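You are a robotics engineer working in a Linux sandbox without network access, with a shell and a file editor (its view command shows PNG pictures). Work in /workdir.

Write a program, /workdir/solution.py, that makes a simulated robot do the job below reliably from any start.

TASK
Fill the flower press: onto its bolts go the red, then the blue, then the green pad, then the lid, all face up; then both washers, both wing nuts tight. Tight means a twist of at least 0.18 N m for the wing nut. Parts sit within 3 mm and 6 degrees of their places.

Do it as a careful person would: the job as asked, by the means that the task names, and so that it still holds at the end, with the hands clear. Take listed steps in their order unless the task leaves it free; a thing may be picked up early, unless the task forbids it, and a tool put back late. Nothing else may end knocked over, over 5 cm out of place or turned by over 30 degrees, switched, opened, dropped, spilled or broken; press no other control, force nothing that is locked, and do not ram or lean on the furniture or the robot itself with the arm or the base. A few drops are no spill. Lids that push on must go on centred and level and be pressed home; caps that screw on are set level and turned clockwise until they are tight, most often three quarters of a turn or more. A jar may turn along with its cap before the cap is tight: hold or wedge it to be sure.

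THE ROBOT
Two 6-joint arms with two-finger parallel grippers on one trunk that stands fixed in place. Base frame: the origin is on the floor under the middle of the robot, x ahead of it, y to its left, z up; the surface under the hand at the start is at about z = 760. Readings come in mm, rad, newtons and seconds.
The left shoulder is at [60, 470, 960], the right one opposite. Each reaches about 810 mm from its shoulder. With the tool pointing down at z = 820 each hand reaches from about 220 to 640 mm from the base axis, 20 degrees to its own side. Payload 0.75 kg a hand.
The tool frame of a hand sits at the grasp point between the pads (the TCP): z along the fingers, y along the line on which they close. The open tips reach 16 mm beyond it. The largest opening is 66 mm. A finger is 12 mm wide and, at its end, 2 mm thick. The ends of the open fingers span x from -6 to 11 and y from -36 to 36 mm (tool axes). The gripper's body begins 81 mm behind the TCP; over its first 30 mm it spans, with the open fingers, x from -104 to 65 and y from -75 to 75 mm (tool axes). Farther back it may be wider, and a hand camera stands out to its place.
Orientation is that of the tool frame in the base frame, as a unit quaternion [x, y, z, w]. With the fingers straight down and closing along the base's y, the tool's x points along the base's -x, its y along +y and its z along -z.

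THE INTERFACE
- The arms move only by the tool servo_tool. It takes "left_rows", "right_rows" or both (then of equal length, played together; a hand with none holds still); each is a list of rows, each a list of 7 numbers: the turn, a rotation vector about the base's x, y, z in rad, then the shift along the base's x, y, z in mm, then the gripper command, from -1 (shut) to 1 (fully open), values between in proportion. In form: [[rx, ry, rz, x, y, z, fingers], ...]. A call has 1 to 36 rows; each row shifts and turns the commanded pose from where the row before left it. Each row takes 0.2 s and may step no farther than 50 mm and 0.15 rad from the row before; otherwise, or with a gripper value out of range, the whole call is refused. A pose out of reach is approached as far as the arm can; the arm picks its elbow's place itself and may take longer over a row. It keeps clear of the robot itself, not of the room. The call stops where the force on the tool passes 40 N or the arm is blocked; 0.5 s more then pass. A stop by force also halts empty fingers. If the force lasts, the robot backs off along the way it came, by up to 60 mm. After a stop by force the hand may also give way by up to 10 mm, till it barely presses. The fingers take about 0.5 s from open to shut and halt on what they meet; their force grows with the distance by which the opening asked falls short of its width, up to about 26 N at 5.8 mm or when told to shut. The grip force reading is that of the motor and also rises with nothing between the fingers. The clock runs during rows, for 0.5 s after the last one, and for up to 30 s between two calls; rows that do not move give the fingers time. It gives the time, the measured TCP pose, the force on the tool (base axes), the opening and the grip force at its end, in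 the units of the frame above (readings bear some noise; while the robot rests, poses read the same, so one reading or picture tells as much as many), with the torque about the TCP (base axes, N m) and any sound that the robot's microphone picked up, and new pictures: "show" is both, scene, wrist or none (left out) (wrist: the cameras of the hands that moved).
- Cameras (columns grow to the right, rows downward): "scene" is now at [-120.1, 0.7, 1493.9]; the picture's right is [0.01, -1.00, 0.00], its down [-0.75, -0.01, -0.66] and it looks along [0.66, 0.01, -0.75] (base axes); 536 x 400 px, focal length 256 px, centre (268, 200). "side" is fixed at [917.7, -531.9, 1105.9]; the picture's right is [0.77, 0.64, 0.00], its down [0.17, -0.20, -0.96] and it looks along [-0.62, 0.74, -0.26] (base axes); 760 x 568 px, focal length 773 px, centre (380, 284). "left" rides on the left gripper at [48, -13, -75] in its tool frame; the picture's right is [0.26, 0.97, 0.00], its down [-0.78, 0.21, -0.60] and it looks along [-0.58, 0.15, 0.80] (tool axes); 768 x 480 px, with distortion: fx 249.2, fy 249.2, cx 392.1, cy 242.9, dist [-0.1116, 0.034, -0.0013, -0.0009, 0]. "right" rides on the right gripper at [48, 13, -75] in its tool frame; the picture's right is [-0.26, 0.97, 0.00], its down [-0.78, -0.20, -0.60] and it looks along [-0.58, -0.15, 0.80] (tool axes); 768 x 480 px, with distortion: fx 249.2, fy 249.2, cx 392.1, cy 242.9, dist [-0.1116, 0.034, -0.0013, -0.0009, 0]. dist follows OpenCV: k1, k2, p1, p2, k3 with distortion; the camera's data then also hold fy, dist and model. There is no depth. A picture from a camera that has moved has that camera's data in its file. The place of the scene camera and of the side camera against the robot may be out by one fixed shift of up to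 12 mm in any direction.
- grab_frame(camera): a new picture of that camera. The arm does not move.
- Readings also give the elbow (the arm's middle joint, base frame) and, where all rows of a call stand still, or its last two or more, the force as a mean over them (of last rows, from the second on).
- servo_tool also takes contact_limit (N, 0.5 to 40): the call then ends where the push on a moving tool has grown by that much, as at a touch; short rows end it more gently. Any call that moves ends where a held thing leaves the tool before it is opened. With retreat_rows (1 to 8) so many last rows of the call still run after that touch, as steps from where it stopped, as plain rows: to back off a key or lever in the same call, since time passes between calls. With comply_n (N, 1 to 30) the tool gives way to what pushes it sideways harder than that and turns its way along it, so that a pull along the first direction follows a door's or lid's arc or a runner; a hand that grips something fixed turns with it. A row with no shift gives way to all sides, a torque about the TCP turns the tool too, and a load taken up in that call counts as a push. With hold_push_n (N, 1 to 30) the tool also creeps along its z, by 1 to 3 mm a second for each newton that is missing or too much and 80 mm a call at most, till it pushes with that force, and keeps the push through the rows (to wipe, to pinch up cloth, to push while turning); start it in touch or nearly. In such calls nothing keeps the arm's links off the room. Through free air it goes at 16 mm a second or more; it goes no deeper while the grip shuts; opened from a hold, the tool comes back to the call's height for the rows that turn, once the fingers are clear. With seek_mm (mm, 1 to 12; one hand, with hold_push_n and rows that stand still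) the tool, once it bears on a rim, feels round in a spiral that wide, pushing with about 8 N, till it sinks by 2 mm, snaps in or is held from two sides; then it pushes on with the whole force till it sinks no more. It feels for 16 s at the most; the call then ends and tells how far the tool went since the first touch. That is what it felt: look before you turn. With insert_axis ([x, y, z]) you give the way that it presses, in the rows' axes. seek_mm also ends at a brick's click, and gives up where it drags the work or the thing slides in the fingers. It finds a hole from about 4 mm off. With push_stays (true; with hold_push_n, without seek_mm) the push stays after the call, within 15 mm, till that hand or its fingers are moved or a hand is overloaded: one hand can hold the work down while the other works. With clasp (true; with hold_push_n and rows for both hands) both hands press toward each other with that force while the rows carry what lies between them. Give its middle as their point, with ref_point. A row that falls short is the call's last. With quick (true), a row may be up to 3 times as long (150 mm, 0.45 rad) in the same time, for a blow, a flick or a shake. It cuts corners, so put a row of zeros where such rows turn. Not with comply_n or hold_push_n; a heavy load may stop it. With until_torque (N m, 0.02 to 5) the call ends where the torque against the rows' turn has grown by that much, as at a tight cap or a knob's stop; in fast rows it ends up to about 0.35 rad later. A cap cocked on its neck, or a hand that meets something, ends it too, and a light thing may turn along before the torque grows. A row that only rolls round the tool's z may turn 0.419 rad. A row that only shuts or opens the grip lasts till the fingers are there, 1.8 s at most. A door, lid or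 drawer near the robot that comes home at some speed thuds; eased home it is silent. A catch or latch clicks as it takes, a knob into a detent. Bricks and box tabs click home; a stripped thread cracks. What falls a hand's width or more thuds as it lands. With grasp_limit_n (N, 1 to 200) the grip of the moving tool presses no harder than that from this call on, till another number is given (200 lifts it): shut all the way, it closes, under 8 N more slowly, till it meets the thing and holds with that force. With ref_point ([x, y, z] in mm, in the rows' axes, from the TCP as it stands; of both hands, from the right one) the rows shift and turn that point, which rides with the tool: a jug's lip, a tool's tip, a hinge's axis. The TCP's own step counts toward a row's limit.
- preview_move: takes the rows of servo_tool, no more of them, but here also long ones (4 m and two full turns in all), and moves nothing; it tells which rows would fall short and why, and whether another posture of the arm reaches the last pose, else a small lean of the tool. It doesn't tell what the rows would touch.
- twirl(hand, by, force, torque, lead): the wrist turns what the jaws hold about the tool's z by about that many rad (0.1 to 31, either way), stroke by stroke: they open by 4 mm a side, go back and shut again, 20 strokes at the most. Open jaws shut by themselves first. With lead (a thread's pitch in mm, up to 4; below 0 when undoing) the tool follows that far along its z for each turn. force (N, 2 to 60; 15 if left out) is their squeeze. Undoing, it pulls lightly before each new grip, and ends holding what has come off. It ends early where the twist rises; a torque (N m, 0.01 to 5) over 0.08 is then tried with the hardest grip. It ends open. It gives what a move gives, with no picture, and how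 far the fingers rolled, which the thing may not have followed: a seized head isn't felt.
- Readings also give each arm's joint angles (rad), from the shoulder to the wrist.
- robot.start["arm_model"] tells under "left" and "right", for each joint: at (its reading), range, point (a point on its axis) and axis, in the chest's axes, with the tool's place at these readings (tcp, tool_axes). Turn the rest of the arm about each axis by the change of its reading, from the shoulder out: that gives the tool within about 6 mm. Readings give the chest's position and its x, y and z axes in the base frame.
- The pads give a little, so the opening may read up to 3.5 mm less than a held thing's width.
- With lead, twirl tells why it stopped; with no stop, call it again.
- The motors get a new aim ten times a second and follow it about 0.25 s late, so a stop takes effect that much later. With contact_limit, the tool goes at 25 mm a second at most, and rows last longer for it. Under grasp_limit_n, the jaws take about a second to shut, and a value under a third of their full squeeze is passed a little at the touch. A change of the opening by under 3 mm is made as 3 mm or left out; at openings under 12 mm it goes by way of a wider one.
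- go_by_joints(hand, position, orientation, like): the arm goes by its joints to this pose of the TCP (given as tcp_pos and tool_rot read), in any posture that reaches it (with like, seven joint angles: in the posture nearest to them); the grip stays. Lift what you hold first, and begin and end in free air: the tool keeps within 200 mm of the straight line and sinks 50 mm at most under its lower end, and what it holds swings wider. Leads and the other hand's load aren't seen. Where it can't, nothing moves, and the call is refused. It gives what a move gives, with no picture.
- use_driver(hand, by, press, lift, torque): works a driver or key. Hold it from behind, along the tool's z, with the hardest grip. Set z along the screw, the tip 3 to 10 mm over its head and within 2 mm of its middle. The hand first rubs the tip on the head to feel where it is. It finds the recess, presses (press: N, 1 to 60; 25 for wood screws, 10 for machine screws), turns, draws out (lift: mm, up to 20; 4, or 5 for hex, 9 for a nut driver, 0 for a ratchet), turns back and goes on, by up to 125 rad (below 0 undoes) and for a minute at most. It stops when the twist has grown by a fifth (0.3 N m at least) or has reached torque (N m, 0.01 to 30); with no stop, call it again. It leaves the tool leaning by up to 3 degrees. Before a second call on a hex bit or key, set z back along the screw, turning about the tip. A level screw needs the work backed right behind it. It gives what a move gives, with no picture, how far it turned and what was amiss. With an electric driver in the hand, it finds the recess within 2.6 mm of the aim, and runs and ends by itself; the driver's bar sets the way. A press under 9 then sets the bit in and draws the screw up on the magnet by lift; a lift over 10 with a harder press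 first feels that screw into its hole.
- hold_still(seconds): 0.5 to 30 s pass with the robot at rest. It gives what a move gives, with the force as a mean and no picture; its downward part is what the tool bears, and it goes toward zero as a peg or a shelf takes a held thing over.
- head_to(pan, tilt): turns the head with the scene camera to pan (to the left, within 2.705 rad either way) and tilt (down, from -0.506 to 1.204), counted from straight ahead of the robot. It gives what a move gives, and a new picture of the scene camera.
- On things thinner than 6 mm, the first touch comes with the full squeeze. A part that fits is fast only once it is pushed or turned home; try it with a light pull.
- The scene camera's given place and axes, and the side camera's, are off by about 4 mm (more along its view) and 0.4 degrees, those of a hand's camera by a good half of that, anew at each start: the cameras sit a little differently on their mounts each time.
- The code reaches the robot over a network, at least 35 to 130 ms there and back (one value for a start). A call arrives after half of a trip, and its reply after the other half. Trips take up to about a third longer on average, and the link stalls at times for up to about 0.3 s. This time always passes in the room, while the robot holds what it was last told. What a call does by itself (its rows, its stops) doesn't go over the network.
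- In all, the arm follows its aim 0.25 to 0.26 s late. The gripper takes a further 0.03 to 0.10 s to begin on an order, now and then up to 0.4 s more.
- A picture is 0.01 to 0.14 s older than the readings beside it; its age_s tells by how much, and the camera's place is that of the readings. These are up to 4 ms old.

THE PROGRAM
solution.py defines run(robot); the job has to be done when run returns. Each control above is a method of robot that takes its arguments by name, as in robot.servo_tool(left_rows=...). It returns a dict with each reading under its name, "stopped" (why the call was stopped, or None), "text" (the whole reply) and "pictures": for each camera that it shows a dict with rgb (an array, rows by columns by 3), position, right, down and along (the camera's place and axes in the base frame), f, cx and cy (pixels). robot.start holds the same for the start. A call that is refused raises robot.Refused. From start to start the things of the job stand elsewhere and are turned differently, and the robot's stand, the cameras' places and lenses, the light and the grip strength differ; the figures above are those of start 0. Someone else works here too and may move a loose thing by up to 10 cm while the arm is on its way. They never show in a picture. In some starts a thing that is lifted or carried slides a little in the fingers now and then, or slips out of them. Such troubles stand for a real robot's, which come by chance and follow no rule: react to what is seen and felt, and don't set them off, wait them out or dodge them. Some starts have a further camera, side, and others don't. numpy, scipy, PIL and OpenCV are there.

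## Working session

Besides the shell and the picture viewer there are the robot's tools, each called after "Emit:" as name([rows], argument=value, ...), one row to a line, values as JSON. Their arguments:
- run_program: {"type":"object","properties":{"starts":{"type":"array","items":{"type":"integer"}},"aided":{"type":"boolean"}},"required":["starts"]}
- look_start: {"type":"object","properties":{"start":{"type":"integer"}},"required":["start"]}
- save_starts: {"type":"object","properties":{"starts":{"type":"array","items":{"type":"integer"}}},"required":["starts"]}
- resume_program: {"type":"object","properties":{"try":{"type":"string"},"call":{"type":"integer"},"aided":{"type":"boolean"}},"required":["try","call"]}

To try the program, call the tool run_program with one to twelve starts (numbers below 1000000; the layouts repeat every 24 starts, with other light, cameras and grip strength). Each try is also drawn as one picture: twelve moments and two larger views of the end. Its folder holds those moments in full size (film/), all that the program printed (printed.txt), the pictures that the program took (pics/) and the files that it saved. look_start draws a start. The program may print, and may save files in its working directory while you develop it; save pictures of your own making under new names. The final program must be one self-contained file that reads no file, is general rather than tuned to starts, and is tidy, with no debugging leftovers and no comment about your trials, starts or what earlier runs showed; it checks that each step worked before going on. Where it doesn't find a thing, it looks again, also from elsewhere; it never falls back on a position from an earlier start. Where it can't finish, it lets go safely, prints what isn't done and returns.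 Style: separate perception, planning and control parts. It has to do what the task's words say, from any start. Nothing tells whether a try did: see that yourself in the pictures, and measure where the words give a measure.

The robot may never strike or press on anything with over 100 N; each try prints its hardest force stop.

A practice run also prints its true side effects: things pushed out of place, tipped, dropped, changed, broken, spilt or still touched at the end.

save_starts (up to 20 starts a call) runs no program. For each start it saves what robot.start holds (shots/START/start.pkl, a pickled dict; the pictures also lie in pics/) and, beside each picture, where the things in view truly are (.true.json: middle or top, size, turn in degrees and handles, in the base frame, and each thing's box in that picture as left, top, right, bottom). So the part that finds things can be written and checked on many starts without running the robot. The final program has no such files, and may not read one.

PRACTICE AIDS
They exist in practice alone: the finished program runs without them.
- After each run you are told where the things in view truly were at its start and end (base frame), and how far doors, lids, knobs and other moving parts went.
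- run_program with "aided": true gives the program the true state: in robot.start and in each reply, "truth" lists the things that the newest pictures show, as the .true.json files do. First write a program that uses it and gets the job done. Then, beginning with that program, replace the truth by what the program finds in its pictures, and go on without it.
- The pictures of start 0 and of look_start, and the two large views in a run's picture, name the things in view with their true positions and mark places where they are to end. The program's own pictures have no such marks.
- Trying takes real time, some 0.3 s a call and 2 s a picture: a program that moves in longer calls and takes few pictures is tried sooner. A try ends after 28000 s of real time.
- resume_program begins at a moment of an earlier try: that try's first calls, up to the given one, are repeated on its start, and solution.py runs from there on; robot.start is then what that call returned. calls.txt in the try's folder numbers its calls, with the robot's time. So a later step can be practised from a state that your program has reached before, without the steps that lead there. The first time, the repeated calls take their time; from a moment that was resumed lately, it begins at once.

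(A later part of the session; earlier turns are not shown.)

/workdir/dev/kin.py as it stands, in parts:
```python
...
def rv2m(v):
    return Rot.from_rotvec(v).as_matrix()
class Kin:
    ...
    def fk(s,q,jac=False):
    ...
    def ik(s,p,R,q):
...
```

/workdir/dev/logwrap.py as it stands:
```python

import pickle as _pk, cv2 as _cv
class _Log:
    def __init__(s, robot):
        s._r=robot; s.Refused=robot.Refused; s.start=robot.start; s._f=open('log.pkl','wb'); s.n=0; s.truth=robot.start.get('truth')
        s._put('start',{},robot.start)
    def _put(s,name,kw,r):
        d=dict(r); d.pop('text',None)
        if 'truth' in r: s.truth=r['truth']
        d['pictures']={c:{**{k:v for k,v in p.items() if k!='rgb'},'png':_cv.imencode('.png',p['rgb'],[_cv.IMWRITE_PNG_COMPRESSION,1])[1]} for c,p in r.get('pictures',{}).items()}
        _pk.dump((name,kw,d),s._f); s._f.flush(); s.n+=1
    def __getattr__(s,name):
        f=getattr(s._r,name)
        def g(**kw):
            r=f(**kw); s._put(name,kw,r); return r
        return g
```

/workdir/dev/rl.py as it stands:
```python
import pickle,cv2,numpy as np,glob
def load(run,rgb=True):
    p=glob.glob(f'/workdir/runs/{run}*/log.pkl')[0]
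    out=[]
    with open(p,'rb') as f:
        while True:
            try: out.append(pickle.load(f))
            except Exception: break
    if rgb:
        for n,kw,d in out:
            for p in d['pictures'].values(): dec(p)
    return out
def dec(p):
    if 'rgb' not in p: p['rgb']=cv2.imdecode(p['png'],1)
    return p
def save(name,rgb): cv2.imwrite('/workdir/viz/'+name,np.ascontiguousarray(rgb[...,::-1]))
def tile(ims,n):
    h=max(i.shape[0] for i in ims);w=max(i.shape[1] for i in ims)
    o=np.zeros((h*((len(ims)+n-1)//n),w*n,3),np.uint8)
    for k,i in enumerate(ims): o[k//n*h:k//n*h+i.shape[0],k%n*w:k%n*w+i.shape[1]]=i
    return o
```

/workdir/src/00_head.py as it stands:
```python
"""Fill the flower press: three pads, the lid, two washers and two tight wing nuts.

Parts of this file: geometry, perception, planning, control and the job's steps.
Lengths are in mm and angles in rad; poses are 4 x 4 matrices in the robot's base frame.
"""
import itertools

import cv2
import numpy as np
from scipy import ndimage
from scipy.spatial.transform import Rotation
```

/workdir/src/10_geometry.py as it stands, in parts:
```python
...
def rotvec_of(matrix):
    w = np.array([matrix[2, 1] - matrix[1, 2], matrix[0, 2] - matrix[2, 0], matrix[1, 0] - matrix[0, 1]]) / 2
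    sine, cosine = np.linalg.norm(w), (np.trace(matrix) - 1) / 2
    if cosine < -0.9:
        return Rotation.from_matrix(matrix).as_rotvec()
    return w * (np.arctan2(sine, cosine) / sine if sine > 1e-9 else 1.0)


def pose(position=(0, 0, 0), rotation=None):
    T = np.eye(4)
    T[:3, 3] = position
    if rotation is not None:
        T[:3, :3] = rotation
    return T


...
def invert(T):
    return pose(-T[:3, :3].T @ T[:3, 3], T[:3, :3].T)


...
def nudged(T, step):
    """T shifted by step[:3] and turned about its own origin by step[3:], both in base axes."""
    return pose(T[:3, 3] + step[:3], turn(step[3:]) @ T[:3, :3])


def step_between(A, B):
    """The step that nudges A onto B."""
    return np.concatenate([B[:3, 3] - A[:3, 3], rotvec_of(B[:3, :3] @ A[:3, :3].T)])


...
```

```bash
cd /workdir; cat src/00_head.py src/10_geometry.py dev/kin.py dev/logwrap.py > solution.py; cat >> solution.py <<'E'
def tool(az,tilt,roll=0):
    return rv2m([0,0,np.radians(az)])@rv2m([0,-np.radians(tilt),0])@np.diag([-1.,1,-1])@rv2m([0,0,np.radians(roll)])
def run(robot):
    robot=_Log(robot); rng=np.random.default_rng(int(robot.start['left_tcp_pos'][0]*10))
    K={h:Kin(robot.start,h) for h in('left','right')}; q={h:K[h].at.copy() for h in K}
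    def go(t):
        n=int(max(np.abs((t[h]-q[h])/[.05,.05,.05,.06,.06,.07]).max() for h in t))+1
        rows={}
        for h in t:
            Ts=[pose(*K[h].fk(q[h]+(t[h]-q[h])*f)) for f in np.linspace(0,1,n+1)]
            rows[h]=[[*map(float,np.roll(step_between(a,b),3)),1] for a,b in zip(Ts,Ts[1:])]+[[0]*6+[1]]
            q[h]=t[h]
        for i in range(0,n+1,36):
            r=robot.servo_tool(**{h+'_rows':rows[h][i:i+36] for h in t})
            if r['stopped']: print(r['stopped'])
        robot._put('mark',dict(q),r)
    for k in range(14):
        t={}
        for h,sg in(('left',1),('right',-1)):
            while True:
                p=np.array([rng.uniform(330,600),sg*rng.uniform(200,330),rng.uniform(900,960)])
                R=tool(rng.uniform(-120,120)-sg*30,rng.uniform(0,40)); qq=K[h].ik(p,R,K[h].at); qq[5]=rng.uniform(-2.6,2.6)
                if np.linalg.norm(K[h].fk(qq)[0]-p)<1 and 0.35<qq[4]<2 and abs(qq[3])<1.3 and qq[1]<1.1 and 0.4<qq[2]<2.5 and abs(qq[0])<1.5: break
            t[h]=qq
        go(t)
        for j in range(3):
            d={h:rng.choice([-1,1],6)*np.array([.03,.07,.06,.05,.05,.05]) for h in t} if j!=1 else {h:-d[h] for h in t}
            go({h:q[h]+d[h] for h in t})
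E
```

```text
(no output)
```

Emit:
run_program(starts=[0,1,2,3], aided=true)

```text
start 0: the program ran to its end; ended at 188 s after 68 calls; force stops 0; side effects: none; picture: runs/006_start0/film.png
truly, at the start (base frame, mm): flower press base middle [499.0, 78.0, 794.0], turned -88.0 degrees; poppy pad middle [334.0, -28.0, 777.0], turned -92.0 degrees; cornflower pad middle [419.0, 183.0, 777.0], turned -92.0 degrees; blotter pad middle [341.0, 186.0, 777.0], turned -92.0 degrees; flower press lid middle [412.0, -31.0, 779.0], turned -92.0 degrees; thick washer middle [511.0, 203.0, 763.0], turned 162.0 degrees; thick washer middle [487.0, -73.0, 763.0], turned 23.0 degrees; wing nut middle [626.0, 215.0, 766.0], turned 102.0 degrees; wing nut middle [445.0, -202.0, 766.0], turned 110.0 degrees; drying board middle [377.0, 77.0, 766.0], turned -92.0 degrees
truly, at the end (base frame, mm): flower press base middle [499.0, 78.0, 794.0], turned -88.0 degrees; poppy pad middle [334.0, -28.0, 777.0], turned -92.0 degrees; cornflower pad middle [419.0, 183.0, 777.0], turned -92.0 degrees; blotter pad middle [341.0, 186.0, 777.0], turned -92.0 degrees; flower press lid middle [412.0, -31.0, 779.0], turned -92.0 degrees; thick washer middle [511.0, 203.0, 763.0], turned 162.0 degrees; thick washer middle [487.0, -73.0, 763.0], turned 23.0 degrees; wing nut middle [626.0, 215.0, 766.0], turned 102.0 degrees; wing nut middle [445.0, -202.0, 766.0], turned 110.0 degrees; drying board middle [377.0, 77.0, 766.0], turned -92.0 degrees; sketchbook cover middle [749.0, -290.0, 762.0], turned to 180.0 degrees (shut 0.0, open 180.0); round brush middle [614.0, -525.0, 775.0], turned 90.0 degrees; large paper block middle [805.0, -65.0, 765.0],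 turned -87.0 degrees; sketchbook middle [752.0, -515.0, 769.0], turned -89.0 degrees; painted page middle [752.0, -519.0, 769.0], turned to -0.0 degrees (shut 0.0, open 180.0)
truly, parts that move: sketchbook cover turns from 0 (shut) to 180 (open) degrees: 180 at the start, 180 to 180 on the way, 180 at the end; painted page turns from 0 (shut) to 180 (open) degrees: -0 at the start, -0 to -0 on the way, -0 at the end

start 1: the program ran to its end; ended at 153 s after 62 calls; force stops 0; side effects: none; picture: runs/006_start1/film.png
truly, at the start (base frame, mm): flower press base middle [460.0, 101.0, 794.0], turned -90.0 degrees; poppy pad middle [293.0, -7.0, 777.0], turned -93.0 degrees; cornflower pad middle [383.0, 202.0, 777.0], turned -93.0 degrees; blotter pad middle [305.0, 207.0, 777.0], turned -93.0 degrees; flower press lid middle [370.0, -90.0, 777.0], turned -81.0 degrees; thick washer middle [479.0, 252.0, 763.0], turned -89.0 degrees; thick washer middle [453.0, -56.0, 763.0], turned -116.0 degrees; wing nut middle [488.0, 269.0, 766.0], turned 159.0 degrees; wing nut middle [465.0, -110.0, 766.0], turned -2.0 degrees; drying board middle [338.0, 98.0, 766.0], turned -93.0 degrees
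truly, at the end (base frame, mm): flower press base middle [460.0, 101.0, 794.0], turned -90.0 degrees; poppy pad middle [293.0, -7.0, 777.0], turned -93.0 degrees; cornflower pad middle [383.0, 202.0, 777.0], turned -93.0 degrees; blotter pad middle [305.0, 207.0, 777.0], turned -93.0 degrees; flower press lid middle [370.0, -90.0, 777.0], turned -81.0 degrees; thick washer middle [479.0, 252.0, 763.0], turned -89.0 degrees; thick washer middle [453.0, -56.0, 763.0], turned -116.0 degrees; wing nut middle [488.0, 269.0, 766.0], turned 159.0 degrees; wing nut middle [465.0, -110.0, 766.0], turned -2.0 degrees; sketch block middle [775.0, 190.0, 764.0], turned -95.0 degrees; sketchbook cover middle [699.0, -240.0, 762.0], turned to 180.0 degrees (shut 0.0, open 180.0); round brush middle [564.0, -475.0, 775.0], turned 90.0 degrees; drying board middle [338.0, 98.0, 766.0], turned -93.0 degrees; large paper block middle [755.0, -15.0, 765.0], turned -87.0 degrees; sketchbook middle [702.0, -465.0, 769.0], turned -89.0 degrees; painted page middle [702.0, -469.0, 769.0], turned to -0.0 degrees (shut 0.0, open 180.0)
truly, parts that move: sketchbook cover turns from 0 (shut) to 180 (open) degrees: 180 at the start, 180 to 180 on the way, 180 at the end; painted page turns from 0 (shut) to 180 (open) degrees: -0 at the start, -0 to -0 on the way, -0 at the end

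start 2: the program ran to its end; ended at 158 s after 63 calls; force stops 0; side effects: none; picture: runs/006_start2/film.png
truly, at the start (base frame, mm): flower press base middle [492.0, 62.0, 794.0], turned -90.0 degrees; poppy pad middle [338.0, -45.0, 777.0], turned -90.0 degrees; cornflower pad middle [416.0, 169.0, 777.0], turned -90.0 degrees; blotter pad middle [338.0, 169.0, 777.0], turned -90.0 degrees; flower press lid middle [496.0, -210.0, 766.0], turned -84.0 degrees; thick washer middle [521.0, 202.0, 763.0], turned -75.0 degrees; thick washer middle [426.0, -203.0, 763.0], turned 66.0 degrees; wing nut middle [666.0, 52.0, 766.0], turned -43.0 degrees; wing nut middle [516.0, -56.0, 766.0], turned -30.0 degrees; drying board middle [377.0, 62.0, 766.0], turned -90.0 degrees
truly, at the end (base frame, mm): flower press base middle [492.0, 62.0, 794.0], turned -90.0 degrees; poppy pad middle [338.0, -45.0, 777.0], turned -90.0 degrees; cornflower pad middle [416.0, 169.0, 777.0], turned -90.0 degrees; blotter pad middle [338.0, 169.0, 777.0], turned -90.0 degrees; flower press lid middle [496.0, -210.0, 766.0], turned -84.0 degrees; thick washer middle [521.0, 202.0, 763.0], turned -75.0 degrees; thick washer middle [426.0, -203.0, 763.0], turned 66.0 degrees; wing nut middle [666.0, 52.0, 766.0], turned -43.0 degrees; wing nut middle [516.0, -56.0, 766.0], turned -30.0 degrees; drying board middle [377.0, 62.0, 766.0], turned -90.0 degrees; sketchbook cover middle [749.0, -290.0, 762.0], turned to 180.0 degrees (shut 0.0, open 180.0); round brush middle [614.0, -525.0, 775.0], turned 90.0 degrees; large paper block middle [805.0, -65.0, 765.0], turned -87.0 degrees; sketchbook middle [752.0, -515.0, 769.0], turned -89.0 degrees; painted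 page middle [752.0, -519.0, 769.0], turned to -0.0 degrees (shut 0.0, open 180.0)
truly, parts that move: sketchbook cover turns from 0 (shut) to 180 (open) degrees: 180 at the start, 180 to 180 on the way, 180 at the end; painted page turns from 0 (shut) to 180 (open) degrees: -0 at the start, -0 to -0 on the way, -0 at the end

start 3: the program ran to its end; ended at 172 s after 65 calls; force stops 0; side effects: none; picture: runs/006_start3/film.png
truly, at the start (base frame, mm): flower press base middle [442.0, 112.0, 794.0], turned -90.0 degrees; poppy pad middle [285.0, 7.0, 777.0], turned -91.0 degrees; cornflower pad middle [368.0, 219.0, 777.0], turned -91.0 degrees; blotter pad middle [290.0, 221.0, 777.0], turned -91.0 degrees; flower press lid middle [440.0, -62.0, 776.0], turned -180.0 degrees; thick washer middle [432.0, -25.0, 763.0], turned -101.0 degrees; wing nut middle [520.0, 60.0, 766.0], turned 85.0 degrees; wing nut middle [444.0, -130.0, 766.0], turned -64.0 degrees; drying board middle [327.0, 113.0, 766.0], turned -91.0 degrees
truly, at the end (base frame, mm): flower press base middle [442.0, 112.0, 794.0], turned -90.0 degrees; poppy pad middle [285.0, 7.0, 777.0], turned -91.0 degrees; cornflower pad middle [368.0, 219.0, 777.0], turned -91.0 degrees; blotter pad middle [290.0, 221.0, 777.0], turned -91.0 degrees; flower press lid middle [440.0, -62.0, 776.0], turned -180.0 degrees; thick washer middle [432.0, -25.0, 763.0], turned -101.0 degrees; wing nut middle [520.0, 60.0, 766.0], turned 85.0 degrees; wing nut middle [444.0, -130.0, 766.0], turned -64.0 degrees; sketchbook cover middle [699.0, -240.0, 762.0], turned to 180.0 degrees (shut 0.0, open 180.0); round brush middle [564.0, -475.0, 775.0], turned 90.0 degrees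; sketchbook middle [702.0, -465.0, 769.0], turned -89.0 degrees; painted page middle [702.0, -469.0, 769.0], turned to -0.0 degrees (shut 0.0, open 180.0); drying board middle [327.0, 113.0, 766.0], turned -91.0 degrees; large paper block middle [755.0, -15.0, 765.0], turned -87.0 degrees; sketching pencil middle [900.0, -281.0, 763.0], turned -84.0 degrees; crimson paint pan middle [602.0, -645.0, 768.0], turned -95.0 degrees
truly, parts that move: sketchbook cover turns from 0 (shut) to 180 (open) degrees: 180 at the start, 180 to 180 on the way, 180 at the end; painted page turns from 0 (shut) to 180 (open) degrees: -0 at the start, -0 to -0 on the way, -0 at the end
```

```bash
cd /workdir; ls -la --time-style=full-iso runs/006_*/{solution.py,log.pkl} | awk '{print $7,$9}'; cat > dev/sag.py <<'E'
exec(open('/workdir/dev/core0.py').read())
from kin import Kin
for s in range(4):
  L=load(f'006_start{s}',False)
  for h in('left','right'):
    K=Kin(L[0][2],h); prev=K.at; F=[];Y=[];S=[]
    for n,kw,d in L:
        if n!='mark':continue
        qc=kw[h]; q=K.ik(np.array(d[h+'_tcp_pos']),Rotation.from_quat(d[h+'_tool_rot']).as_matrix(),qc)
        p,R,Jm=K.fk(q,True)
        g=lambda loc:-(Jm[:3].T+np.cross(Jm[3:].T,R@np.array(loc)))[:,2]/100
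        g0=g([0,0,-200])
        F.append(np.stack([g0,g([100,0,-200])-g0,g([0,100,-200])-g0,g([0,0,-100])-g0,np.ones(6),-np.sign(q-prev)],1)); Y.append((q-qc)*1e3); S.append(abs(q-prev)>0.01); prev=q
    F=np.array(F);Y=np.array(Y);S=np.array(S)
    for j in range(6):
        A=F[S[:,j],j];y=Y[S[:,j],j]; c=np.linalg.solve(A.T@A+0.05*np.eye(6),A.T@y)
        if s<2 or h=='left': print(s,h[0],j,c.round(1),(A@c-y).std().round(1))
E
python3 dev/sag.py | sed 's/  */ /g'
```

```text
13:31:35.168009534 runs/006_start0/log.pkl
13:29:37.267830145 runs/006_start0/solution.py
13:31:16.175077229 runs/006_start1/log.pkl
13:29:39.956262898 runs/006_start1/solution.py
13:31:17.267541700 runs/006_start2/log.pkl
13:29:40.124148738 runs/006_start2/solution.py
13:31:25.414792254 runs/006_start3/log.pkl
13:29:37.354299767 runs/006_start3/solution.py
0 l 0 [ 0. 0. 0. 0. -3.6 3.1] 5.9
0 l 1 [ 15.2 14.1 13.3 -1. -55.5 19.2] 8.1
0 l 2 [-23.6 -22.1 -25.4 28.1 56.4 3.3] 16.9
0 l 3 [-0.1 17.2 13.4 11.5 6.5 3.2] 8.4
0 l 4 [-0.1 23.5 28.5 9.2 25.4 2.7] 9.1
0 l 5 [ -0. -41. 26.8 0. -3.8 2.7] 13.3
0 r 0 [ 0. 0. 0. 0. -0.5 3. ] 6.3
0 r 1 [ 10.7 6.2 -13.2 13.4 -33.5 19.8] 5.2
0 r 2 [ -7.1 -12.8 19.5 -17.3 7. 4.7] 7.7
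0 r 3 [ -0. 13.6 -22.8 13.6 -1.7 3. ] 5.0
0 r 4 [ -0. 15.3 -24.1 25.9 26.8 3.5] 5.1
0 r 5 [-0. 18.6 12. -0. 9.4 3.7] 11.9
1 l 0 [ 0. 0. 0. 0. -4.3 2.2] 6.0
1 l 1 [ 11.1 9.1 11.6 11.3 -38.5 18.9] 4.7
1 l 2 [-12.8 -16.2 -17.7 -4.7 23.6 5.1] 6.6
1 l 3 [-0.4 14. 22.5 30.7 -2.2 3.8] 9.0
1 l 4 [ 0.1 21.6 23.3 7.7 27.8 3.1] 5.4
1 l 5 [ -0. -14. 39.4 0. -8. 0.1] 14.0
1 r 0 [ 0. 0. 0. 0. -3.5 1.8] 5.6
1 r 1 [ 8.1 10.4 -11.1 6.7 -21.7 20.9] 4.4
1 r 2 [-17.1 -14.5 15.4 -0.8 36.8 6.5] 6.7
1 r 3 [ 0. 14.3 -26.6 17.8 -1.6 1.6] 5.7
1 r 4 [ 0. 18.2 -22.7 0.7 25.3 3.9] 5.3
1 r 5 [-0. 0. 26.6 -0. -6.5 -1.2] 12.1
2 l 0 [ 0. 0. 0. 0. -2.8 2.6] 7.2
2 l 1 [ 10.2 9.3 10.4 6.8 -30.3 19.5] 4.6
2 l 2 [-12.2 -14.1 -13.7 0.6 20.5 4.9] 5.1
2 l 3 [-0. 15.9 24.5 14.5 -4.4 2.4] 4.1
2 l 4 [-0. 20.7 22.5 11.5 26.3 4.1] 4.0
2 l 5 [ 0. 0.8 -30.7 -0. -1.7 1. ] 14.6
3 l 0 [ 0. 0. 0. 0. -3.6 3.3] 5.5
3 l 1 [ 6.1 9.6 8.2 1. -13.9 17.6] 5.1
3 l 2 [ -4.5 -21.8 -13.8 -26. 8.1 9.3] 9.4
3 l 3 [ 0.1 20.3 17.2 14.6 -1.5 1.8] 6.5
3 l 4 [ 0. 28.4 16. 22.4 19.4 4.2] 6.5
3 l 5 [ -0.1 -20.2 -26.4 0. -6.5 3.9] 13.5
```

```bash
cd /workdir; cat > dev/sag2.py <<'E'
exec(open('/workdir/dev/core0.py').read())
import kin; kin.rv2m=turn
from kin import Kin
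from scipy.optimize import least_squares
for s in range(3):
  L=load(f'006_start{s}',False)
  for h in('left','right'):
    K=Kin(L[0][2],h); prev=K.at; D=[]; T0=pose(*K.fk(K.at))
    for n,kw,d in L:
        if n!='mark':continue
        qc=kw[h]; q=K.ik(np.array(d[h+'_tcp_pos']),Rotation.from_quat(d[h+'_tool_rot']).as_matrix(),qc)
        p,R,Jm=K.fk(q,True)
        g=lambda loc:-(Jm[:3].T+np.cross(Jm[3:].T,R@np.array(loc)))[:,2]/100
        D.append((step_between(T0,pose(*K.fk(qc))),q,np.sign(q-prev)*(abs(q-prev)>0.01),g([0,0,-110]))); prev=q
    S=np.array([x[2] for x in D]);G=np.array([x[3] for x in D])
    def res(a,raw=False):
        T=pose(*K.fk(K.at+a))
        Y=np.array([q-(K.ik(U[:3,3],U[:3,:3],q)-a) for st,q,_,_ in D for U in [nudged(T,st)]])*1e3
        r=[];cs=[]
        for j in range(6):
            k=S[:,j]!=0; A=np.stack([-S[k,j],G[k,j],np.ones(k.sum())*0.1],1); c=np.linalg.solve(A.T@A+0.05*np.eye(3),A.T@Y[k,j]); r.append(A@c-Y[k,j]); cs.append(c)
        return (r,np.array(cs)) if raw else np.r_[np.concatenate(r),a*100]
    o=least_squares(res,np.zeros(6),diff_step=None,x_scale=0.01,loss='soft_l1',f_scale=2,max_nfev=6); r,c=res(o.x,True)
    print(s,h,'a',(o.x*1e3).round(0),'sd',np.array([x.std() for x in r]).round(1),'w',c[:,0].round(1),'g',c[:,1].round(1),'c',(c[:,2]/10).round(1))
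E
time python3 dev/sag2.py | sed 's/  */ /g'
```

```text
0 left a [ -1. -21. -1. 1. 1. 0.] sd [2.1 5.2 5.1 3.9 3.7 4.1] w [ 3.1 18.5 5.3 3.1 4.9 3.7] g [0. 2.3 1.7 7.1 1.7 0. ] c [-1.5 -5.6 -0.7 1.1 -0.4 -1.4]
0 right a [ -0. -17. -8. 2. 4. -0.] sd [1.4 4.4 4.1 2.5 3.5 3.1] w [ 3.3 17.9 5.9 3.3 3.7 3.7] g [ 0. 2.8 -1.5 6.6 5. 0. ] c [-0.6 -4.2 0.1 0.8 3. 1.4]
1 left a [ -2. -19. -8. 1. 4. -0.] sd [2.1 4.7 5.8 2.7 4. 3.6] w [ 2.4 16.9 5.6 3.7 2.6 2.2] g [ 0. 1.6 0. 7.8 16.3 0. ] c [-1. -4. 0.1 -0.5 1.1 0.5]
1 right a [ 4. -17. -9. -2. 4. -0.] sd [2.2 3.6 5.3 2.6 4.2 3.6] w [ 2.9 19.4 6.7 2.4 3.7 2.7] g [ 0. 2.9 -2.6 3.4 1.6 0. ] c [ 3.8 -1.5 -0.9 -2.1 2.6 5. ]
2 left a [ -1. -12. -13. -1. 3. 1.] sd [1.8 4.5 4.8 2.5 4. 3.3] w [ 2.2 18.2 5.7 2.4 3.9 3.3] g [ 0. 2.3 -0.1 9. 6.2 0. ] c [-1.4 -3.8 -0.5 -1.2 1. -0.8]
2 right a [ -0. -10. -13. 0. 5. -0.] sd [2. 3.5 4.5 3.1 4.1 4.1] w [ 2.1 21.2 6.7 2.8 3.9 2.8] g [ 0. 3.3 -2.3 9. 5.7 0.1] c [-1.2 -1.6 0.2 -0.4 3.1 -0.9]
real	0m9.608s
user	0m9.555s
sys	0m0.093s
```

```bash
cd /workdir; python3 - <<'E'
s=open('solution.py').read()
s=s.replace("    for k in range(14):\n","""    for h,sg in(('left',1),('right',-1)):
        p=np.array([330,sg*250,1000.]);R=tool(0,0); q[h]=K[h].ik(p,R,K[h].at)
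        r=robot.go_by_joints(hand=h,position=p.tolist(),orientation=Rot.from_matrix(R).as_quat().tolist(),like=np.insert(q[h],2,0).tolist()); print(r['text'][:400])
    for k in range(14):
""")
s=s.replace("for f in np.linspace(0,1,n+1)]","for f in (1-np.cos(np.linspace(0,np.pi,n+1)))/2]").replace("for h in t))+1","for h in t))+5")
s+='''
    for k in range(3): go(dict(q))
    for sg in (1,-1):
      for k in range(25):
        t={h:q[h]+sg*np.array([.0005,.003,.001,.0005,.0005,.0005])*(1 if k else 10) for h in q}
        r=robot.servo_tool(**{h+'_rows':[[*map(float,np.roll(step_between(pose(*K[h].fk(q[h])),pose(*K[h].fk(t[h]))),3)),1]] for h in q}); q.update(t)
        robot._put('fine',dict(q),r)
'''
open('solution.py','w').write(s)
E
```

```text
(no output)
```

Emit:
run_program(starts=[0], aided=true)

```text
start 0: the program ran to its end; ended at 283 s after 123 calls; force stops 0; side effects: none; picture: runs/007_start0/film.png
truly, at the start (base frame, mm): flower press base middle [499.0, 78.0, 794.0], turned -88.0 degrees; poppy pad middle [334.0, -28.0, 777.0], turned -92.0 degrees; cornflower pad middle [419.0, 183.0, 777.0], turned -92.0 degrees; blotter pad middle [341.0, 186.0, 777.0], turned -92.0 degrees; flower press lid middle [412.0, -31.0, 779.0], turned -92.0 degrees; thick washer middle [511.0, 203.0, 763.0], turned 162.0 degrees; thick washer middle [487.0, -73.0, 763.0], turned 23.0 degrees; wing nut middle [626.0, 215.0, 766.0], turned 102.0 degrees; wing nut middle [445.0, -202.0, 766.0], turned 110.0 degrees; drying board middle [377.0, 77.0, 766.0], turned -92.0 degrees
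truly, at the end (base frame, mm): flower press base middle [499.0, 78.0, 794.0], turned -88.0 degrees; poppy pad middle [334.0, -28.0, 777.0], turned -92.0 degrees; cornflower pad middle [419.0, 183.0, 777.0], turned -92.0 degrees; blotter pad middle [341.0, 186.0, 777.0], turned -92.0 degrees; flower press lid middle [412.0, -31.0, 779.0], turned -92.0 degrees; thick washer middle [511.0, 203.0, 763.0], turned 162.0 degrees; thick washer middle [487.0, -73.0, 763.0], turned 23.0 degrees; wing nut middle [626.0, 215.0, 766.0], turned 102.0 degrees; wing nut middle [445.0, -202.0, 766.0], turned 110.0 degrees; drying board middle [377.0, 77.0, 766.0], turned -92.0 degrees; sketchbook cover middle [749.0, -290.0, 762.0], turned to 180.0 degrees (shut 0.0, open 180.0); round brush middle [614.0, -525.0, 775.0], turned 90.0 degrees; large paper block middle [805.0, -65.0, 765.0], turned -87.0 degrees; sketchbook middle [752.0, -515.0, 769.0], turned -89.0 degrees; painted page middle [752.0, -519.0, 769.0], turned to -0.0 degrees (shut 0.0, open 180.0)
truly, parts that move: sketchbook cover turns from 0 (shut) to 180 (open) degrees: 180 at the start, 180 to 180 on the way, 180 at the end; painted page turns from 0 (shut) to 180 (open) degrees: -0 at the start, -0 to -0 on the way, -0 at the end
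clock: 1.4
left_tcp_pos: [330.5, 247.9, 988.9]
left_tool_rot: [0.0, 1.0, 0.011, -0.014]
left_force: [3.0, -2.3, 0.8]
left_wrist_torque: [0.07, 0.07, 0.01]
left_opening: 66.1
left_gripper_force: 0.1
left_joint angles: [0.688, 0.019, 0.0, 1.787, 0.0, 1.372, 0.688]
left_elbow: [111.1, 428.1, 1258.9]
right_tcp_pos: [328.2, -134.5, 1034.2]
right_tool_rot: [0.0, 1.0, -0.005, -0.002]
right_force: [1.3, 0
clock: 2.8
left_tcp_pos: [329.6, 249.0, 988.5]
left_tool_rot: [0.0, 1.0, 0.011, -0.014]
left_force: [3.0, -2.5, 0.7]
left_wrist_torque: [0.03, 0.12, 0.05]
left_opening: 66.1
left_gripper_force: 0.0
left_joint angles: [0.686, 0.017, 0.0, 1.792, 0.0, 1.37, 0.686]
left_elbow: [109.9, 428.9, 1258.9]
right_tcp_pos: [329.5, -247.8, 988.8]
right_tool_rot: [-0.001, 1.0, -0.011, -0.012]
right_force: [3.3,
```

```bash
cd /workdir; cat > dev/sag3.py <<'E'
exec(open('/workdir/dev/core0.py').read())
import kin; kin.rv2m=turn
from kin import Kin
L=load('007',False)
for h in('left','right'):
    K=Kin(L[0][2],h); prev=None; D=[];Fn=[]
    for n,kw,d in L:
        if n not in('mark','fine'):continue
        qc=kw[h]; q=K.ik(np.array(d[h+'_tcp_pos']),Rotation.from_quat(d[h+'_tool_rot']).as_matrix(),qc)
        p,R,Jm=K.fk(q,True)
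        g=lambda loc:-(Jm[:3].T+np.cross(Jm[3:].T,R@np.array(loc)))[:,2]/100
        tau=Jm[:3].T@d[h+'_force']/1000+Jm[3:].T@d[h+'_wrist_torque']
        if n=='fine': Fn.append((qc,q,np.array(d[h+'_joint angles'])[kin.J]))
        elif prev is not None: D.append(((q-qc)*1e3,np.sign(q-prev)*(abs(q-prev)>0.01),g([0,0,-110]),tau))
        prev=q
    Y,S,G,Tq=map(np.array,zip(*D))
    for j in range(6):
        k=S[:,j]!=0; A=np.stack([-S[k,j],-S[k,j]*abs(G[k,j]),G[k,j],np.ones(k.sum())],1); c=np.linalg.solve(A.T@A+0.05*np.eye(4),A.T@Y[k,j])
        pf=np.polyfit(Y[:,j],Tq[:,j],1)
        print(h,j,c.round(1),'sd %.1f'%(A@c-Y[k,j]).std(),'kp %.0f'%(pf[0]*1e3),'%.2f'%(np.polyval(pf,Y[:,j])-Tq[:,j]).std())
    if h=='left':
        for qc,q,qr in Fn[0:40]: print(((q-Fn[0][1])*1e3).round(1),((q-qc)*1e3).round(0))
E
python3 dev/sag3.py | sed 's/  */ /g'
```

```text
left 0 [ 2.8 0. 0. -1.3] sd 1.7 kp 26 0.34
left 1 [ 7.2 2.6 7. -10.2] sd 3.1 kp 8 0.37
left 2 [0.9 1.3 2. 0.9] sd 4.4 kp 95 0.68
left 3 [0.5 5.9 6.3 0.3] sd 3.3 kp 7 0.12
left 4 [3.6 0.4 8. 1.8] sd 4.0 kp -7 0.68
left 5 [ 3.6 -0. -0. -2. ] sd 4.0 kp 1 0.03
[0. 0. 0. 0. 0. 0.] [-4. 2. 1. -4. -1. -7.]
[-0.1 0.3 2.5 -0.8 2.7 2.2] [-5. -0. 3. -5. 1. -5.]
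[ 1.3 -0.3 6.1 0.9 1.1 2.3] [-4. -4. 6. -4. -1. -6.]
[2.4 1.3 4.9 0.4 3.3 3.8] [-3. -5. 3. -5. 1. -5.]
[ 1.7 7.8 6.3 -0.2 4. 2.8] [-5. -2. 4. -6. 1. -6.]
[ 2.4 7.9 8.8 -0.5 4. 5.4] [-4. -5. 5. -7. 1. -4.]
[ 2.3 8.2 10.8 1.1 3.3 4.2] [-5. -8. 6. -6. -1. -6.]
[ 2.9 15.9 11.2 1.9 5.5 2. ] [-5. -3. 6. -6. 1. -9.]
[ 3.4 17.8 11.3 0.3 4.5 3.1] [-5. -4. 5. -8. -0. -8.]
[ 4.5 23. 12.1 4.3 7.9 12.8] [-4. -2. 5. -4. 2. 1.]
[ 4.2 23.4 14.4 7.8 6.1 8.5] [-5. -4. 6. -1. 0. -4.]
[ 4.4 26.5 14.5 7.7 5.6 8.5] [-5. -4. 5. -2. -1. -4.]
[ 4.7 28.8 15.5 7.5 5.1 8.4] [-6. -5. 5. -3. -2. -5.]
[ 5.1 31.2 17.6 7. 6. 10.7] [-6. -6. 6. -4. -1. -3.]
[ 4.3 35.3 17.7 8.3 6.4 8.9] [-7. -4. 5. -3. -2. -5.]
[ 5.3 40.4 17.5 7.5 9.9 8.4] [-6. -2. 4. -4. 1. -6.]
[ 6.1 42.8 18.5 7.4 9.3 8.9] [-6. -3. 4. -5. 0. -6.]
[ 8. 44.2 19.4 9.1 8.4 9.6] [-5. -5. 4. -3. -1. -6.]
[ 8.5 47.3 22. 8.8 8. 11.6] [-5. -4. 5. -4. -2. -4.]
[ 9.2 50.8 22. 7. 8.6 11.2] [-5. -4. 4. -7. -2. -5.]
[ 9.1 55.3 22.6 7.9 10.8 10.4] [-5. -2. 4. -6. -0. -7.]
[10. 59.1 21.1 7.3 14. 11.7] [-5. -2. 2. -7. 3. -6.]
[ 9.4 58.5 26.8 9.3 10.6 11.8] [-6. -5. 6. -6. -1. -6.]
[11.2 61.3 27. 9.4 10. 13.3] [-5. -5. 5. -6. -2. -5.]
[11.4 71.4 26.9 9.9 13. 12.6] [-5. 2. 4. -6. 0. -6.]
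[10.7 70.7 22.3 8.4 14.1 11.5] [-1. 31. 10. -3. 6. -3.]
[11. 70.9 19.7 8.6 13.6 11.8] [ 0. 34. 8. -2. 6. -2.]
[ 9.6 65.1 20.2 6.4 7.4 10.7] [-1. 31. 10. -4. 0. -2.]
[ 9.8 64.1 20.4 5. 6.7 11.7] [ 0. 33. 11. -5. 0. -1.]
[ 8.9 62.5 18.5 6.4 9. 10.6] [-0. 35. 10. -3. 3. -2.]
[10.2 55.5 18.5 2.6 5.4 14.1] [ 1. 31. 11. -6. -0. 3.]
[ 9.7 53.3 19.2 2.9 4.2 11.6] [ 1. 32. 13. -5. -1. 1.]
[10.2 52.4 19.2 1.4 3.5 12.9] [ 2. 34. 14. -6. -1. 2.]
[ 8.9 51. 15. 2.6 8. 11.8] [ 2. 35. 10. -4. 4. 2.]
[ 9.1 43.9 13.4 -0.3 7.7 13.5] [ 2. 31. 10. -7. 4. 4.]
[ 8.7 42.5 13.9 0.1 6.1 11. ] [ 2. 33. 11. -6. 3. 2.]
[ 5.2 39.3 13.5 5.5 3.8 4.8] [-1. 33. 12. -0. 1. -4.]
[ 3.4 38.6 11.3 5.6 4.1 3.2] [-2. 35. 11. 1. 2. -5.]
[ 4.4 32.4 8.8 1.2 5.1 5.3] [-0. 32. 9. -3. 4. -2.]
[ 3.8 29. 9.9 3.2 3.3 5.7] [-0. 31. 11. -1. 2. -1.]
right 0 [3.2 0. 0. 1.1] sd 1.4 kp 20 0.29
right 1 [ 4.5 3.2 6.5 -4.2] sd 2.4 kp 15 0.42
right 2 [12.1 -2.3 -2.8 11.5] sd 2.9 kp 88 0.64
right 3 [ 1.5 3.6 6.2 -0.3] sd 2.4 kp 2 0.11
right 4 [ 3.7 -3.2 3.1 0. ] sd 3.2 kp 16 0.61
right 5 [ 3.2 -0. 0. 2.3] sd 2.8 kp 2 0.03
```

```bash
cd /workdir; cat >> dev/sag3.py <<'E'
print('---')
for qc,q,qr in Fn[0:16]: print(((q-Fn[0][2])*1e3).round(1),((qr-Fn[0][2])*1e3).round(0))
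print(np.std([q-qr for qc,q,qr in Fn],0)*1e3)
# other arm at rest while one moves
L=load('004',False) if glob.glob('/workdir/runs/004*/log.pkl') else load('005',False)
print(np.array([d['right_tcp_pos']+list(np.array(d['right_joint angles'])*1e3) for n,kw,d in L[3:15]]))
E
python3 dev/sag3.py | sed 's/  */ /g' | sed -n '/---/,$p'
```

```text
---
[-0.5 1.7 -2.6 -0.4 3.4 -0.6] [0. 0. 0. 0. 0. 0.]
[-0.3 6.3 2.8 -0.1 5. 1.2] [0. 7. 2. 0. 5. 2.]
[ 1. 7.6 1.7 -0.8 7.5 0.9] [1. 8. 2. 0. 7. 2.]
[ 2.6 7.3 8.2 -0.3 1.2 1.4] [3. 8. 7. 0. 2. 2.]
[ 2.5 12.8 7.4 4. 3.3 1.6] [ 3. 12. 9. 3. 2. 2.]
[ 2.9 18.8 9. 5.1 4.7 3.4] [ 3. 19. 9. 3. 4. 4.]
[ 3.9 19.4 8.4 3.4 5.5 3.1] [ 5. 19. 9. 3. 4. 4.]
[ 4.7 24.6 7.9 5.1 6.9 5. ] [ 5. 24. 9. 3. 5. 5.]
[ 6.4 25.6 8.9 3.7 5.6 6.9] [ 7. 26. 9. 3. 5. 7.]
[ 6. 26.7 15.2 7.3 3.6 6.8] [ 7. 28. 14. 7. 5. 7.]
[ 6.4 32.1 12.2 7.1 8.1 9.4] [ 7. 31. 14. 8. 7. 7.]
[ 6.9 36.2 12.4 7.7 8.4 9.6] [ 7. 36. 14. 8. 7. 9.]
[ 7.7 37.4 12. 7.2 10.2 10.7] [ 8. 36. 14. 8. 9. 11.]
[ 7.4 40.6 12. 8.4 13.3 10. ] [ 8. 40. 14. 8. 12. 11.]
[ 7.7 44.5 14.2 8.9 11.6 9.5] [ 8. 45. 14. 8. 11. 11.]
[ 9.5 45.3 20.4 6.7 10.8 13.8] [ 8. 45. 21. 8. 9. 12.]
[0.73 0.87 1.23 0.9 1.26 0.95]
[[ 299.5 -300. 1000. 607. -180. 0. 1972. 16. 1368. 79. ]
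 [ 299. -300.2 1000.2 607. -182. 0. 1974. 16. 1368. 79. ]
 [ 298.9 -300.4 1000.4 606. -183. 0. 1976. 16. 1368. 79. ]
 [ 298.8 -300.5 1000.5 606. -183. 0. 1976. 16. 1367. 79. ]
 [ 299.1 -300.8 1000.9 606. -185. 0. 1976. 16. 1367. 79. ]
 [ 299.1 -300.8 1001. 606. -185. 0. 1976. 16. 1367. 79. ]
 [ 299. -300.9 1001.2 606. -187. 0. 1976. 16. 1367. 79. ]
 [ 299. -300.9 1001.3 606. -187. 0. 1976. 16. 1367. 79. ]
 [ 298.8 -300.6 1001.2 606. -187. 0. 1976. 16. 1367. 79. ]
 [ 298.8 -300.6 1001.4 606. -188. 0. 1976. 16. 1367. 79. ]
 [ 298.8 -300.6 1001.5 606. -188. 0. 1976. 16. 1367. 79. ]
 [ 298.8 -300.6 1001.6 606. -188. 0. 1976. 16. 1367. 79. ]]
```

```bash
cd /workdir; cat > /tmp/c.py <<'E'
exec(open('/workdir/dev/core0.py').read())
import kin; kin.rv2m=turn
from scipy.optimize import least_squares
L=load('005',False)
for h in('left','right'):
    K=kin.Kin(L[0][2],h);E=[]
    for n,kw,d in L:
        if h in d['pictures']:
            p=d['pictures'][h]
            q=np.array(d[h+'_joint angles'])[kin.J]; q=np.round(q/(0.1*DEG))*0.1*DEG
            E.append((pose(p['position'],Rotation.from_matrix(np.array([p['right'],p['down'],p['along']]).T).as_matrix()),pose(d[h+'_tcp_pos'],Rotation.from_quat(d[h+'_tool_rot']).as_matrix()),pose(*K.fk(q)),np.array(d['chest position'])))
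    for a,b,name in((0,1,'cam~tcp'),(0,2,'cam~fk'),(1,2,'tcp~fk')):
        M0=invert(E[0][b])@E[0][a]
        f=lambda x:np.array([step_between(nudged(e[b],x[:6])@nudged(M0,x[6:]),e[a])*[1,1,1,1e3,1e3,1e3] for e in E])
        s=least_squares(lambda x:f(x).ravel(),np.zeros(12))
        print(h,name,s.x[:6]*[1,1,1,1e3,1e3,1e3],nudged(M0,s.x[6:])[:3,3],rotvec_of(nudged(M0,s.x[6:])[:3,:3])*1e3,'sd',f(s.x).std(0))
E
python3 /tmp/c.py | sed 's/  */ /g'
```

```text
left cam~tcp [ 0.88 -0.09 1.25 -0.87 -0.46 -1.44] [ 47.68 -12.66 -75. ] [-543.91 -418.35 1263.47] sd [0.17 0.15 0.19 0.9 0.75 0.76]
left cam~fk [ 0.97 -0.2 1.62 -1.12 -0.85 -0.43] [ 47.71 -12.69 -74.87] [-543.67 -418.61 1264.14] sd [0.18 0.24 0.31 0.66 0.93 0.95]
left tcp~fk [ 0.09 -0.11 0.35 -0.24 -0.39 1.03] [ 0.02 -0.08 0.12] [0.12 0.05 0.74] sd [0.22 0.31 0.37 0.85 1.18 0.97]
right cam~tcp [ 0.2 0.7 1.14 -1.07 -0.87 -0.74] [ 47.68 12.61 -75.02] [-448.17 -582.3 1759.09] sd [0.14 0.16 0.15 0.64 0.79 0.63]
right cam~fk [ 0.46 0.54 1.51 -1. -1.06 -0.53] [ 47.79 12.75 -74.88] [-448.14 -582.16 1759.28] sd [0.16 0.22 0.29 0.69 0.56 0.69]
right tcp~fk [ 0.26 -0.17 0.35 0.07 -0.19 0.2 ] [0.12 0.15 0.12] [-0.13 0.1 0.13] sd [0.17 0.27 0.31 0.92 1. 0.99]
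```

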